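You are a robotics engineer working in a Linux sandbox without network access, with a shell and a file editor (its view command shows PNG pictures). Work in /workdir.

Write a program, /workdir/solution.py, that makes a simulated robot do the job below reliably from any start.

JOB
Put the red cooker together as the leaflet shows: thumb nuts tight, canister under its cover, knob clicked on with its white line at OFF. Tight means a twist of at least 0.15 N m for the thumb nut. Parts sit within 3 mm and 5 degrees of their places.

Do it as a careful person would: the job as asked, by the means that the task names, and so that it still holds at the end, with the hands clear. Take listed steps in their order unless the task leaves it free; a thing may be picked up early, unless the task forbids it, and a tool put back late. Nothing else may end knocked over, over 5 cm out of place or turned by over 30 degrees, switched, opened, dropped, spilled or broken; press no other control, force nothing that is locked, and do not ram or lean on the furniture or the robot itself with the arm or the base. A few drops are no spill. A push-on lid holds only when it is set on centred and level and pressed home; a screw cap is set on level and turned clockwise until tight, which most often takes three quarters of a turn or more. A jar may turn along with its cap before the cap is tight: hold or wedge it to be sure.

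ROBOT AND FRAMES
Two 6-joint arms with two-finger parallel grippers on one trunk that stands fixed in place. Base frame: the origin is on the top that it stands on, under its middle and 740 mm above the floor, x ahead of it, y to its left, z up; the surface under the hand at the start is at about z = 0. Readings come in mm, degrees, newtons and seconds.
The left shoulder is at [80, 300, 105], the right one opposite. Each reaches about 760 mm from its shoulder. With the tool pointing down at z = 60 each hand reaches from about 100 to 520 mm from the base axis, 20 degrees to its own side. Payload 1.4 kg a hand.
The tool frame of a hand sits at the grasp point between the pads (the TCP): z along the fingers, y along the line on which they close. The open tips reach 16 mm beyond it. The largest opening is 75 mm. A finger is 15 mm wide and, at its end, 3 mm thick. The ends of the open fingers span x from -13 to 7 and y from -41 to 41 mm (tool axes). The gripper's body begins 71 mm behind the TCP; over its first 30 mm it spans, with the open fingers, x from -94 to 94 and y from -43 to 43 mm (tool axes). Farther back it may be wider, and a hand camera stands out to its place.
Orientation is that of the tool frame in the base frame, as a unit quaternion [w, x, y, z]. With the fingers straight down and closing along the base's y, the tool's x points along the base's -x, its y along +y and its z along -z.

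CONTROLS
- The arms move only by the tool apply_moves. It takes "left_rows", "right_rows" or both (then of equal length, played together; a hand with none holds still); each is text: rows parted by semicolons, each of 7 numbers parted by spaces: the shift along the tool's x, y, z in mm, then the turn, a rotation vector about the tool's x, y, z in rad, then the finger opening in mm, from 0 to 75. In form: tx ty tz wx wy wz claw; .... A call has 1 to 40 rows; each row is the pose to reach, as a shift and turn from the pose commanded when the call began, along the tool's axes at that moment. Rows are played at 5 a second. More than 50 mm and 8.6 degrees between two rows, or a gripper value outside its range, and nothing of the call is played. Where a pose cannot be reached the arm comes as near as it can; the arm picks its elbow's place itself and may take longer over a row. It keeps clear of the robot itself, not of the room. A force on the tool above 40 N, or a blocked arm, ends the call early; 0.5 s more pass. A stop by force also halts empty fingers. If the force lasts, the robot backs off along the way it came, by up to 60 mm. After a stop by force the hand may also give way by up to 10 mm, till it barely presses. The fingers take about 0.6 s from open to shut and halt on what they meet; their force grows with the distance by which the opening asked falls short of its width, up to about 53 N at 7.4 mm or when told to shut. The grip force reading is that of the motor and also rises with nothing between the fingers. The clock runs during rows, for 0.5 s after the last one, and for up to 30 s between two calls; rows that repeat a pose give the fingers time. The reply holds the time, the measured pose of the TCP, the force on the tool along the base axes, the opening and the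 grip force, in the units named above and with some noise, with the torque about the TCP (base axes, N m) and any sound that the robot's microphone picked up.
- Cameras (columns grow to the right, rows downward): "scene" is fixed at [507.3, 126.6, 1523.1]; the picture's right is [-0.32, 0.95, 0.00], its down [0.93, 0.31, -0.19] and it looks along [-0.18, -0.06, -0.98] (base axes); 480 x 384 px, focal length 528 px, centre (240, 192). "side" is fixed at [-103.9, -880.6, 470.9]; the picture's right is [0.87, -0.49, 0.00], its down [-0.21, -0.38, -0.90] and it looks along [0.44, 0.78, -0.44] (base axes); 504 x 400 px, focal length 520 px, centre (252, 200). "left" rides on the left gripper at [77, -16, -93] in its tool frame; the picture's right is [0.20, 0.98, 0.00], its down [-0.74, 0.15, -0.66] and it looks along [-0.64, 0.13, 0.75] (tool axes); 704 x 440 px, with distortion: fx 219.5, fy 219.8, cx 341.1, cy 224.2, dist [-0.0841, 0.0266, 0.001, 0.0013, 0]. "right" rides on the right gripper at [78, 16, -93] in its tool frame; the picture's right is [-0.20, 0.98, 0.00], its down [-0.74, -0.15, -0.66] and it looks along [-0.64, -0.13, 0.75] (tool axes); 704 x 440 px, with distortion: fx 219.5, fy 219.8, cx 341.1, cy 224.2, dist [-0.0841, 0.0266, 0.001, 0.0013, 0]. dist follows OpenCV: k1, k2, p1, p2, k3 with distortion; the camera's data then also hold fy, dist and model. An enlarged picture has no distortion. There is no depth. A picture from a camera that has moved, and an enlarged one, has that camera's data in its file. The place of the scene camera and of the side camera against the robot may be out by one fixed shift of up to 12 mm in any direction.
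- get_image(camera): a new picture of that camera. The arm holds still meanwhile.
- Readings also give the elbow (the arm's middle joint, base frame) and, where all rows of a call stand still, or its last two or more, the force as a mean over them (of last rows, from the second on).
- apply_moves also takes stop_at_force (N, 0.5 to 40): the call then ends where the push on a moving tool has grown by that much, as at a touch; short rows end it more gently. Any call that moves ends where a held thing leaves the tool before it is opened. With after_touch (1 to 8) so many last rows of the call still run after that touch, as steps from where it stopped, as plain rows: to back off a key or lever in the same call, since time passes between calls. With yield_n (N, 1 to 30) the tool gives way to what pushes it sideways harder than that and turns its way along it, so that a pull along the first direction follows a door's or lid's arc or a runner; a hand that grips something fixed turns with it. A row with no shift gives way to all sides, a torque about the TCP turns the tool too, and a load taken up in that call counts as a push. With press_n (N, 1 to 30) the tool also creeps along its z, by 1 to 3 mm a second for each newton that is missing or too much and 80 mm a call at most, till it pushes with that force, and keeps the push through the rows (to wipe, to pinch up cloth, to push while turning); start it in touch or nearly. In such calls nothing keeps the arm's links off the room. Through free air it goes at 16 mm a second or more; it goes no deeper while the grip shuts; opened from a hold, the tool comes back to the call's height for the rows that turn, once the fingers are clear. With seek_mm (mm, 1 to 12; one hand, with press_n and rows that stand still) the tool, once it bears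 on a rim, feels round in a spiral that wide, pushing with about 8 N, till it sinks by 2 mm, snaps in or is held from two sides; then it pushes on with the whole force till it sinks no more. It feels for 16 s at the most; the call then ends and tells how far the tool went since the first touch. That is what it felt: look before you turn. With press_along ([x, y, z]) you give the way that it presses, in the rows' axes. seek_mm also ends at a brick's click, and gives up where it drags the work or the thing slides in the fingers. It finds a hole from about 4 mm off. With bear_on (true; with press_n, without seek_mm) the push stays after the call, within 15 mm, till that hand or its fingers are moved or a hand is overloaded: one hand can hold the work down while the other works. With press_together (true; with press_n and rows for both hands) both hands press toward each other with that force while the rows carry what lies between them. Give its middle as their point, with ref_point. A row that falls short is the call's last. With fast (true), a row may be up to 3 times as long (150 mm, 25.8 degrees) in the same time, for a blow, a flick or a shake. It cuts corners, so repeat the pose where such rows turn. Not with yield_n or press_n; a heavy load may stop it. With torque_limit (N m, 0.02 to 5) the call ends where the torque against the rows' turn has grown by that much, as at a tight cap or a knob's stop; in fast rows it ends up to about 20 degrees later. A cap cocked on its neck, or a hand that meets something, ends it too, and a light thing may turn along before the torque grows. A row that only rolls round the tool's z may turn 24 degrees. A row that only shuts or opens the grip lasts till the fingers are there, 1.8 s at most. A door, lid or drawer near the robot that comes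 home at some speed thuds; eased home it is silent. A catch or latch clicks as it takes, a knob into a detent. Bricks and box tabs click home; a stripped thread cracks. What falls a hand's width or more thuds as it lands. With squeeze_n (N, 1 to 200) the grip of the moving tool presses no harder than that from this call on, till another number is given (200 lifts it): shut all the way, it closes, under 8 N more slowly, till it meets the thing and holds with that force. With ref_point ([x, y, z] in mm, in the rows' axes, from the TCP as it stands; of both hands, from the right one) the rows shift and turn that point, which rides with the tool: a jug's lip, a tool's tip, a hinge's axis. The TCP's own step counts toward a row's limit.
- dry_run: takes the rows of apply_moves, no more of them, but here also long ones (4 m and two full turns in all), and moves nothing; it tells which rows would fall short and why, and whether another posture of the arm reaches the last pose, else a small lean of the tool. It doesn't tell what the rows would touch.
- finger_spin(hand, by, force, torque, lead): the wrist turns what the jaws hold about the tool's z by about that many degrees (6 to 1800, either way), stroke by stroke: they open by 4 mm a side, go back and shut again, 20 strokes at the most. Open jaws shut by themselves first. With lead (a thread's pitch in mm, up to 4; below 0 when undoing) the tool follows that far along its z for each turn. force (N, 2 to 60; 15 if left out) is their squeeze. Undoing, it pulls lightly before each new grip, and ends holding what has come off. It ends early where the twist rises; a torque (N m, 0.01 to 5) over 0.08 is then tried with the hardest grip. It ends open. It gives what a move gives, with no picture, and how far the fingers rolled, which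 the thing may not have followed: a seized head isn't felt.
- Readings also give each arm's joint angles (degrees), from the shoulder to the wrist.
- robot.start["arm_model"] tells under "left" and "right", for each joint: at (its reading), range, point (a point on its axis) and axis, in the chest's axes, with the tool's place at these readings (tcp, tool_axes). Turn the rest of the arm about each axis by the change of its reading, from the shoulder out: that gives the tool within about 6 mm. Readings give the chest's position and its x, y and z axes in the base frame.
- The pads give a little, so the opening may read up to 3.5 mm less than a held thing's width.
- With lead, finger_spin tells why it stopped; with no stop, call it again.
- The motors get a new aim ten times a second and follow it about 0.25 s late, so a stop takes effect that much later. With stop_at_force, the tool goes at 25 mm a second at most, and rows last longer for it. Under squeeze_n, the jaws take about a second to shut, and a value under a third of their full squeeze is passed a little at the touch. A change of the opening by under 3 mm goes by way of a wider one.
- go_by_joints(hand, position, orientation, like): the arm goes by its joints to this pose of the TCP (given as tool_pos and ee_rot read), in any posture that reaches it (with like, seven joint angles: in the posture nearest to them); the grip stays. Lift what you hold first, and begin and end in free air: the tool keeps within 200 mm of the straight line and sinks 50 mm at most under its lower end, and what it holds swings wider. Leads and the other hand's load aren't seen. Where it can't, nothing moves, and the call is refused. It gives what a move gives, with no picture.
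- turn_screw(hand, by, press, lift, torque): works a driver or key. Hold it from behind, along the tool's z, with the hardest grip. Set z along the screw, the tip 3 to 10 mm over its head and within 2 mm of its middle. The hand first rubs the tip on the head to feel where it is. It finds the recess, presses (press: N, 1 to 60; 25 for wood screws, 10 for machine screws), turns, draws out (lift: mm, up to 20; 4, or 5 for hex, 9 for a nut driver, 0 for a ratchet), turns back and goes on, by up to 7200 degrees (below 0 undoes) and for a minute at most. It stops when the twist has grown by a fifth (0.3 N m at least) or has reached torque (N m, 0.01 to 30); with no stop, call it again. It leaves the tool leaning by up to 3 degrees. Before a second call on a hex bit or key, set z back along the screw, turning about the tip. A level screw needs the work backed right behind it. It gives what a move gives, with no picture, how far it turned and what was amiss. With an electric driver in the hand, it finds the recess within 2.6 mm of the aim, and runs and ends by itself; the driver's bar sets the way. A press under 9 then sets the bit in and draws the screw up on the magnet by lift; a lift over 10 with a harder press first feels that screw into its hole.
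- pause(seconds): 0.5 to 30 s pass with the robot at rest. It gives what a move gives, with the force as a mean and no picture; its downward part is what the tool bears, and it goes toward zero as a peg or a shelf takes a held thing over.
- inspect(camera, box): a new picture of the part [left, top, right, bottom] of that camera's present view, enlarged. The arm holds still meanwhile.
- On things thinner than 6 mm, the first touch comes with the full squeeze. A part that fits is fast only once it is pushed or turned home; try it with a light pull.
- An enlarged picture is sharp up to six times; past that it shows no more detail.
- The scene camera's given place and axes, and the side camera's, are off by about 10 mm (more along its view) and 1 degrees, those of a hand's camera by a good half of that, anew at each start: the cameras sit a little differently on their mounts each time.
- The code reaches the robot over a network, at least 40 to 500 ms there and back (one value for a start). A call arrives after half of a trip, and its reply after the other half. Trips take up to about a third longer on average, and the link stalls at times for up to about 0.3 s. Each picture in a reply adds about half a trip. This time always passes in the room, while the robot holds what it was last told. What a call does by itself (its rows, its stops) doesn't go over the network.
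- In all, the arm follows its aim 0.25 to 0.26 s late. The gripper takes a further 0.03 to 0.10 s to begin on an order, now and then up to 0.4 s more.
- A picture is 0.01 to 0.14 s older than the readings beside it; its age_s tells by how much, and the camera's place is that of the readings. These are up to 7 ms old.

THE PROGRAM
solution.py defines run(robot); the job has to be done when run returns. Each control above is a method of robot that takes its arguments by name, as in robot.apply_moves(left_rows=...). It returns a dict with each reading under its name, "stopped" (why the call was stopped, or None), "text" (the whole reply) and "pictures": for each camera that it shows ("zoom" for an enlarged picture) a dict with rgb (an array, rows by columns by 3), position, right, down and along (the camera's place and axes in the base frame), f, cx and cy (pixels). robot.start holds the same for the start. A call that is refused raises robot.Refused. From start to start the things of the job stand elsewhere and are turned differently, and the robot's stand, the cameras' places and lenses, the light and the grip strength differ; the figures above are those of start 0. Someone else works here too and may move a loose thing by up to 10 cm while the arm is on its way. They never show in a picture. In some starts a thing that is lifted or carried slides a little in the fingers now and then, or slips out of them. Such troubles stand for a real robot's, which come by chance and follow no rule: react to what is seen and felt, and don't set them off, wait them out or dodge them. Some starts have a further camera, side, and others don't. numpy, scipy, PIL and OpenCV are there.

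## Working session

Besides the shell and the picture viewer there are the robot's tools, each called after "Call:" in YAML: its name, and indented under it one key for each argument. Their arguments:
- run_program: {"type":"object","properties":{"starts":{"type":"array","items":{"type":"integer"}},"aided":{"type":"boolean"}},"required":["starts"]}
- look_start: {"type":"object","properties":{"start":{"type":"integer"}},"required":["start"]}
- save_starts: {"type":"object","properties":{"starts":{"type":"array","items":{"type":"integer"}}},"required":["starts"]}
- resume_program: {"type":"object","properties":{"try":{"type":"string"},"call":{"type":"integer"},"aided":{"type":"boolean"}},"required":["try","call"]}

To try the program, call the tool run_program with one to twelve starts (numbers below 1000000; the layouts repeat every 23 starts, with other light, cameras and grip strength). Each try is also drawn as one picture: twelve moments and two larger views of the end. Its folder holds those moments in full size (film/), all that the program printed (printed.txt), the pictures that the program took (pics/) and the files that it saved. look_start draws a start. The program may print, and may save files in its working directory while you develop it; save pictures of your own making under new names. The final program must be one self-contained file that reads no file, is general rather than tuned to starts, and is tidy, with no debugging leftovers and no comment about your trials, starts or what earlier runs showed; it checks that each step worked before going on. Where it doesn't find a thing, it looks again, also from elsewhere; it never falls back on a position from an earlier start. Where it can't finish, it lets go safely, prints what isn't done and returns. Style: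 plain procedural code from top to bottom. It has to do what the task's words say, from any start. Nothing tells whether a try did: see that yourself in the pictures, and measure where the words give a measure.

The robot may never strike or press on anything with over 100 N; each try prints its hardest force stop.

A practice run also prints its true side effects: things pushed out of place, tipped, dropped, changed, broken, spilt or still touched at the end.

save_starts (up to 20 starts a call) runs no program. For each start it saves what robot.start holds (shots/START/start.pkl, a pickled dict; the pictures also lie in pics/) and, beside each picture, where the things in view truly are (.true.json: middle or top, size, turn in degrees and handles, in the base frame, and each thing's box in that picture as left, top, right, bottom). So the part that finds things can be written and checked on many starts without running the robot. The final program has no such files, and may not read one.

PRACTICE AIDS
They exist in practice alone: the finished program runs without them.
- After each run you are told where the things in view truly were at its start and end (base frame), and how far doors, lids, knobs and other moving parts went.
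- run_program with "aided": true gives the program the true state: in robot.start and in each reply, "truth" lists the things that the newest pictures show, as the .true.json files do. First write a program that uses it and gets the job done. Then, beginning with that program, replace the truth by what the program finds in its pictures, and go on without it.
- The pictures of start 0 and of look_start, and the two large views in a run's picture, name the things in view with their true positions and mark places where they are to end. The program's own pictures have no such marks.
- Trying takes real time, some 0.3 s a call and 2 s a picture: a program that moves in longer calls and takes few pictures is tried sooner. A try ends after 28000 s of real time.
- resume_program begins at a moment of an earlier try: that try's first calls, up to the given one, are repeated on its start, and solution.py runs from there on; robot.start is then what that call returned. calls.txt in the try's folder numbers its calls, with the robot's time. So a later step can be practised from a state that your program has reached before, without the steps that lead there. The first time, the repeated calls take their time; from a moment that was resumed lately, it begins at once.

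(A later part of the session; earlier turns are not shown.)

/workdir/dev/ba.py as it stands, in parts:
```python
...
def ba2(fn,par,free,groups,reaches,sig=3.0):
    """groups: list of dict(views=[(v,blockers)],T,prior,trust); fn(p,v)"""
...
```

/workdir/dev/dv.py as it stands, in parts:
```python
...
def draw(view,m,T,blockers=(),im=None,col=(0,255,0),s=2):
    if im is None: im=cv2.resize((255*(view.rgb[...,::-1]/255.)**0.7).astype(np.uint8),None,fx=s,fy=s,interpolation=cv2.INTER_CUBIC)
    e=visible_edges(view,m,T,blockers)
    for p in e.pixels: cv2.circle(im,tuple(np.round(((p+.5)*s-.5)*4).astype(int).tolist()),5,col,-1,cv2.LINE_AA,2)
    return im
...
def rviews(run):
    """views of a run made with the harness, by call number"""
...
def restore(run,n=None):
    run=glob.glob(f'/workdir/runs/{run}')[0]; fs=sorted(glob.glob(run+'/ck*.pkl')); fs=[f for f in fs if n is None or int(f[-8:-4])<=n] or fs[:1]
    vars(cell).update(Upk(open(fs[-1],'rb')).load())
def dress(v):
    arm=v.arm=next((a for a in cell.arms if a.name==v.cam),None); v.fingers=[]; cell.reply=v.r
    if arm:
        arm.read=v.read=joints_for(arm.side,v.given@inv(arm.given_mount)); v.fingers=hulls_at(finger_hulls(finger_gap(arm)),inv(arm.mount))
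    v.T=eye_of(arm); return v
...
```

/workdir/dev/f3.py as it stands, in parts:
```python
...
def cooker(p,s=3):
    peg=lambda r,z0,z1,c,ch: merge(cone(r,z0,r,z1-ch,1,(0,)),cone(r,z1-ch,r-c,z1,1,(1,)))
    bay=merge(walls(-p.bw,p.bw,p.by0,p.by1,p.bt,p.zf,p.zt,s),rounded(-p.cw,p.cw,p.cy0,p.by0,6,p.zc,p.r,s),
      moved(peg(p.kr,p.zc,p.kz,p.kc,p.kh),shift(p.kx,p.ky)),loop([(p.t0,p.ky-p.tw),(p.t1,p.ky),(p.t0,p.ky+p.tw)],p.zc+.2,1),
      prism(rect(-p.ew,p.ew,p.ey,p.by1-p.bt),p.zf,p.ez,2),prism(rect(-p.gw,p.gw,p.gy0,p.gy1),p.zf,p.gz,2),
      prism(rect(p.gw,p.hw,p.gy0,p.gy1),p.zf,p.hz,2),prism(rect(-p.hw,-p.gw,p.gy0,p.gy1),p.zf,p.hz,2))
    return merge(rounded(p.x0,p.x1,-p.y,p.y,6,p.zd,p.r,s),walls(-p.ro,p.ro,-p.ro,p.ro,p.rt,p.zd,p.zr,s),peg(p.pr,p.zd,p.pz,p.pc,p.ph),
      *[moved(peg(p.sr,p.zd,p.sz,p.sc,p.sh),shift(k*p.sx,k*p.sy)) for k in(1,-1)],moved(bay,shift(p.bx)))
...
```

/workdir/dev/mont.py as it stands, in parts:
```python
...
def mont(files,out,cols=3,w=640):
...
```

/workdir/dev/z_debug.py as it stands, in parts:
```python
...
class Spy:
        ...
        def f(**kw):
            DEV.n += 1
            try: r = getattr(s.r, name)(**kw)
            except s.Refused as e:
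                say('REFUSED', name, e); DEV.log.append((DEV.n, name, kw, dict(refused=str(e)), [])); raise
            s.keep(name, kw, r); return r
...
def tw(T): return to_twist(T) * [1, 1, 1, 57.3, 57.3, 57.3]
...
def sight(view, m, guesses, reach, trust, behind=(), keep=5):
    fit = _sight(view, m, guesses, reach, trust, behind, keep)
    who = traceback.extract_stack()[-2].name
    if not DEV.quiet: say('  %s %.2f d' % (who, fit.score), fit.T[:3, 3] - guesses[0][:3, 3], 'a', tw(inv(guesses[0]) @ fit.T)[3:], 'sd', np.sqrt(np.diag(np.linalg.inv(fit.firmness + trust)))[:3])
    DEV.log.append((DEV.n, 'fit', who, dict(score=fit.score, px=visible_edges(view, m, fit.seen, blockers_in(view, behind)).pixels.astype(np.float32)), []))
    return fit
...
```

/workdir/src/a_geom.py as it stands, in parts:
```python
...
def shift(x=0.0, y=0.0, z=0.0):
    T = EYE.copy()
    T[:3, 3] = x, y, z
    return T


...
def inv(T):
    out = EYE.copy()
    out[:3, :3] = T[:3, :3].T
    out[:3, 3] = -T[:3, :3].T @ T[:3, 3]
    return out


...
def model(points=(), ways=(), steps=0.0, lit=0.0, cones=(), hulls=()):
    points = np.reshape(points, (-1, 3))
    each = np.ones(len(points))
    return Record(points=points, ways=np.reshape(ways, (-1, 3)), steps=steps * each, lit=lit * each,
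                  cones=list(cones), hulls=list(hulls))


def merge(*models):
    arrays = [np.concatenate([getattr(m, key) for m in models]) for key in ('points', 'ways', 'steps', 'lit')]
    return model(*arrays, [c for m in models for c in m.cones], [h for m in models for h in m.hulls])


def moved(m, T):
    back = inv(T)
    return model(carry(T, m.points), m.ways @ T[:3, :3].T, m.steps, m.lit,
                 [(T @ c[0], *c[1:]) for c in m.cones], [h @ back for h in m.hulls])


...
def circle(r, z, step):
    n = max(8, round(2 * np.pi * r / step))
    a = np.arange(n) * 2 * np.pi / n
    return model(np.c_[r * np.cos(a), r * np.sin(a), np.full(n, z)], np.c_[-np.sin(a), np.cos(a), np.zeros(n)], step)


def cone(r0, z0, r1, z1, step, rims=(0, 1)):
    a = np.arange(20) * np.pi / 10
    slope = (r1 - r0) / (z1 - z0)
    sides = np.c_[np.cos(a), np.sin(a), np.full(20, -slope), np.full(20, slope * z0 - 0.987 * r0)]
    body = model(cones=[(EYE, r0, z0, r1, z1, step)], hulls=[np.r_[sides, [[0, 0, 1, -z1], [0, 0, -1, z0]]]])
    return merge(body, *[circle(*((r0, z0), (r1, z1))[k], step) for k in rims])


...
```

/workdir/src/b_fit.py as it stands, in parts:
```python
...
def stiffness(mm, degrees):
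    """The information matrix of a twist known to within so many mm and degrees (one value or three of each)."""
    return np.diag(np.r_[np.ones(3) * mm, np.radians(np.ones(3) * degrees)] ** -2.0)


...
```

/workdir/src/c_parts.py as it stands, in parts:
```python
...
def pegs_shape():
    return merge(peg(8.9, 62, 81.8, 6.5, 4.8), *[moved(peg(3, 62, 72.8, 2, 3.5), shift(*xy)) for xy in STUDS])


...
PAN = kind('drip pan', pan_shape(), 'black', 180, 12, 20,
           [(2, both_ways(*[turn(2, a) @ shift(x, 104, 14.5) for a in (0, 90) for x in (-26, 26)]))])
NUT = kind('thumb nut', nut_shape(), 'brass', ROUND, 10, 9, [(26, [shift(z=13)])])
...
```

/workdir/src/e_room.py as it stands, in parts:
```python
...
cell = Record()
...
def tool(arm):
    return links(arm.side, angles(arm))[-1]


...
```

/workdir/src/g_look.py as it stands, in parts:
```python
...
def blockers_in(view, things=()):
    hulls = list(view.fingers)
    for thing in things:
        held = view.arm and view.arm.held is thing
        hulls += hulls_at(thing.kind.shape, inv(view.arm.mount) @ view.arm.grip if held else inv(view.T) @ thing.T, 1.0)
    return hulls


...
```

View /workdir/tmp/a.png

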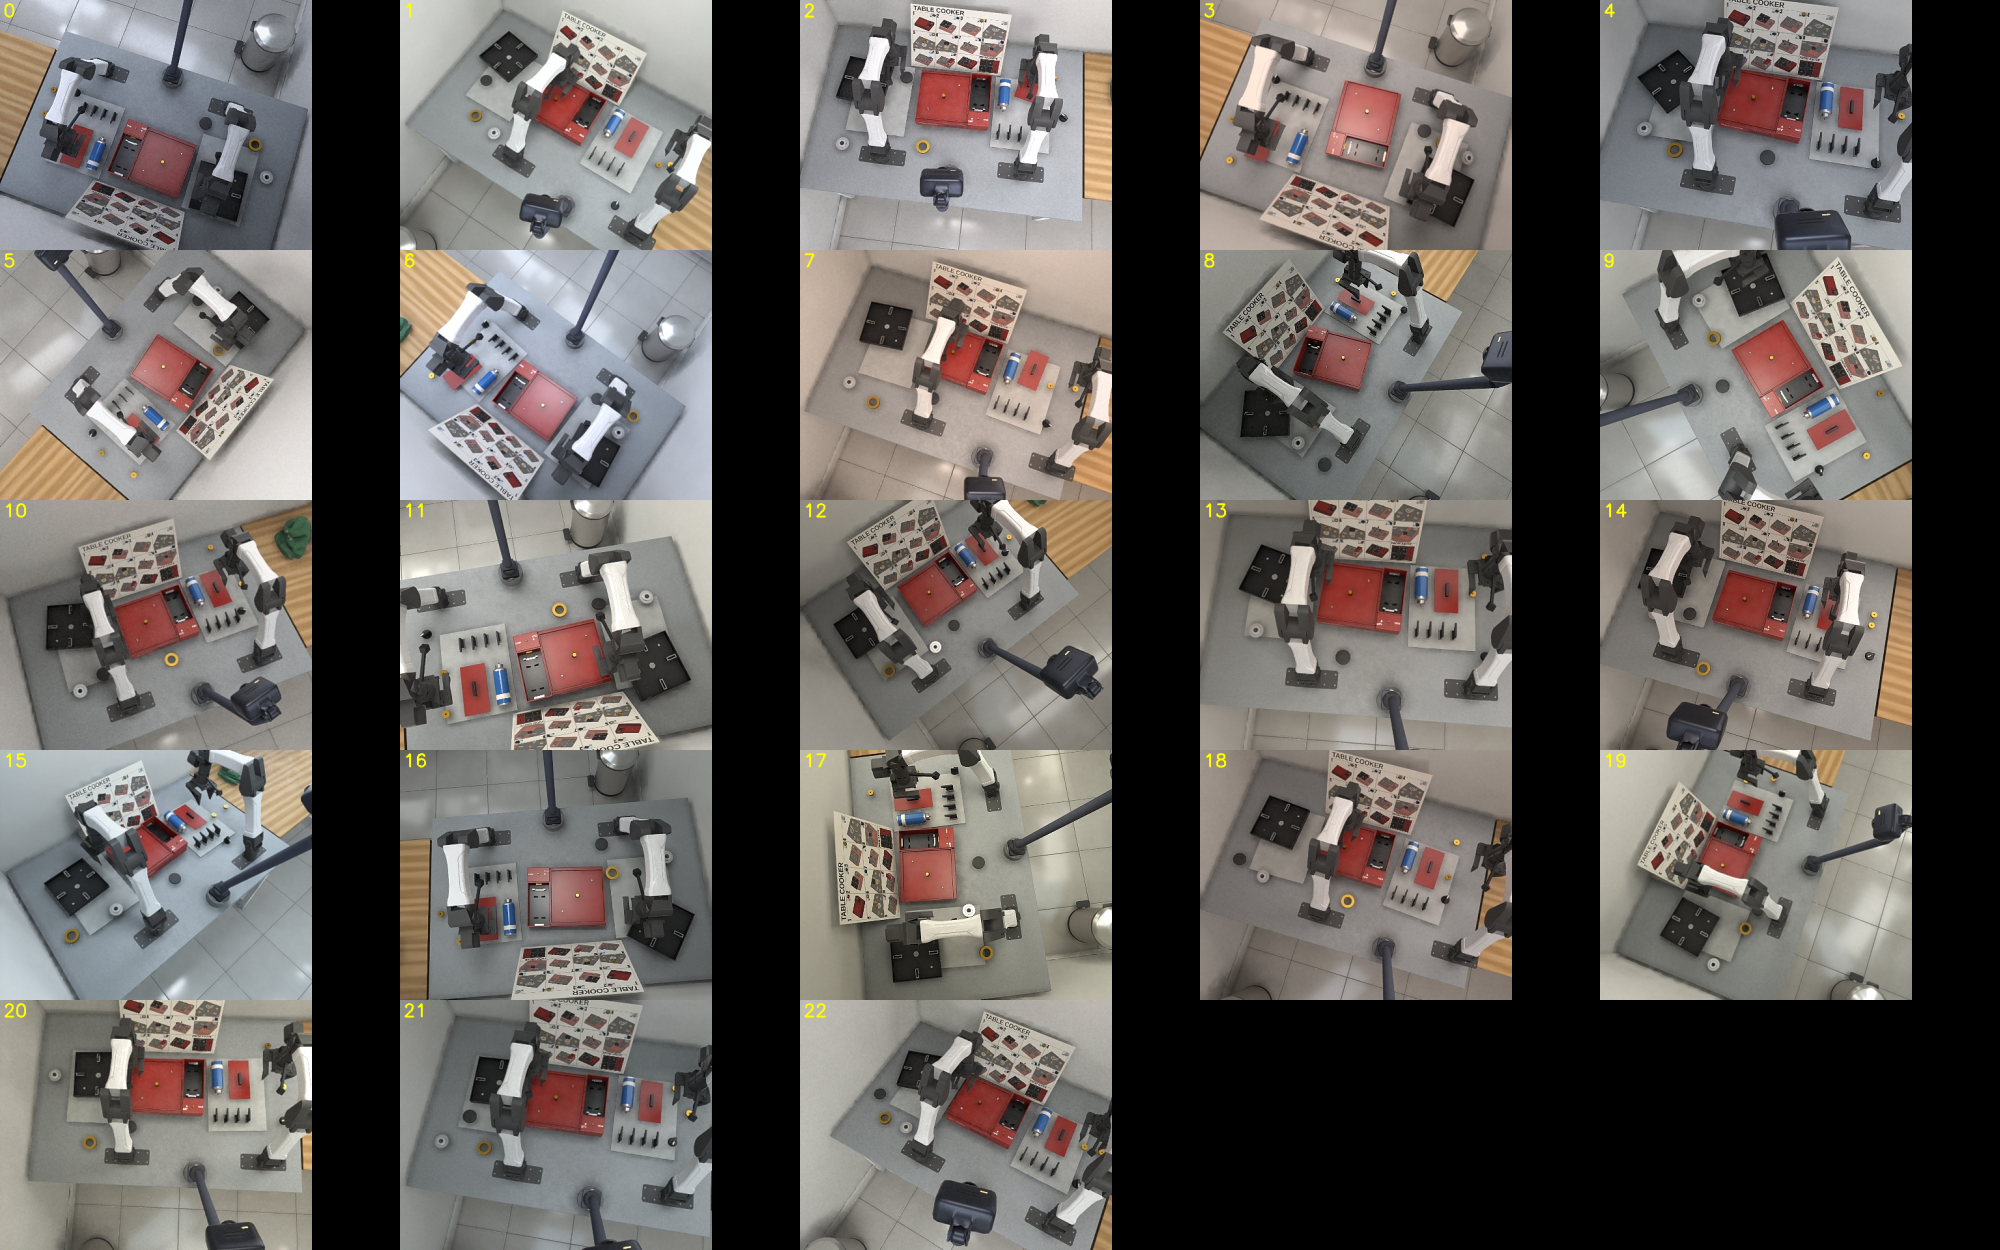

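```bash
cd /workdir/dev && cat > h4.py <<'E'
from ba import *
L,V=rviews('012*0'); L2,V2=rviews('014*0'); L3,V3=rviews('015*0'); restore('012*0',148)
arm,seat,nut=cell.x; C=cell.cooker.T; G0=arm.grip
pan=moved(PAN.shape,inv(seat)@shift(z=60)); pegs=merge(moved(pegs_shape(),inv(seat)),model(hulls=pan.hulls)); ims=[]; GG=[]
for VV,n,G in ((V,129,G0),(V,133,G0),(V,138,G0),(V,147,G0),(V2,150,shift(1,0,2.3)@G0),(V2,156,shift(1,0,2.3)@G0),(V3,162,shift(5.6,0,3)@G0)):
    arm.grip=G
    v=dress(VV[n]); f=sight(v,pan,[C@seat],6,stiffness(5,1),[nut])
    g=sight(v,pegs,[f.T],1,stiffness((1,1,.05),(.02,.02,.5)),[nut],keep=0)
    v=dress(VV[n+1]); h=sight(v,NUT.shape,[tool(arm)@G],3,stiffness(3,3)); arm.grip=inv(tool(arm))@h.T
    z=sight(v,pegs,[g.T],1,stiffness((1,1,.05),.02),[nut],keep=0)
    print(n,'%.2f %.2f'%(f.score,g.score),'pegs-pan',tw(inv(f.T)@g.T)[[0,1,5]],'zoom',tw(inv(f.T)@z.T)[:2],'nut-pan',tw(inv(f.T)@h.T)[:3],'eye',(inv(f.T)@v.T)[:3,3].round())
    if n in(129,133,156): ims.append(draw(v,NUT.shape,h.seen,v.fingers,draw(v,pegs,z.seen,blockers_in(v,[nut]))))
    GG.append(dict(views=[(v,v.fingers)],T=h.seen,prior=h.seen,trust=stiffness(3,3)))
fn=lambda p,v: merge(cone(13,p.z,13,p.h,1),cone(p.r,0,p.r,p.z,1),circle(p.hole,p.h,.7))
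ba2(fn,dict(z=7.2,h=18,r=7.7,hole=3.25),['z','h','r','hole'],GG,(4,3,2))
mont(ims[:2],'../tmp/a.png',2,980)
E
python3 h4.py
```

```text
129 0.71 0.61 pegs-pan [-0.59  0.25 -0.11] zoom [-0.92  0.62] nut-pan [-3.03  1.07 36.23] eye [-112.   16.  108.]
133 0.69 0.61 pegs-pan [-0.62  0.23 -0.11] zoom [-1.07  0.7 ] nut-pan [ 0.61  0.11 21.07] eye [-109.   12.   91.]
138 0.73 0.58 pegs-pan [-0.57  0.26 -0.13] zoom [-0.32  0.77] nut-pan [ 0.54 -0.03 12.26] eye [-109.   12.   82.]
147 0.73 0.58 pegs-pan [-0.62  0.11 -0.1 ] zoom [-0.53  0.52] nut-pan [ 0.63 -0.46  9.65] eye [-110.   12.   78.]
150 0.72 0.56 pegs-pan [-0.59  0.32 -0.15] zoom [-1.08  0.68] nut-pan [ 3.14 -1.12 16.38] eye [-108.   12.   87.]
156 0.76 0.59 pegs-pan [-0.72 -0.01 -0.09] zoom [-0.72 -0.01] nut-pan [-1.05  0.59  6.43] eye [-110.   13.   80.]
162 0.73 0.60 pegs-pan [-0.79 -0.01 -0.08] zoom [-0.79 -0.01] nut-pan [-0.74  0.71  6.22] eye [-107.   13.   81.]
rms 0.22 z=7.05, h=18.09, r=7.96, hole=3.26
```

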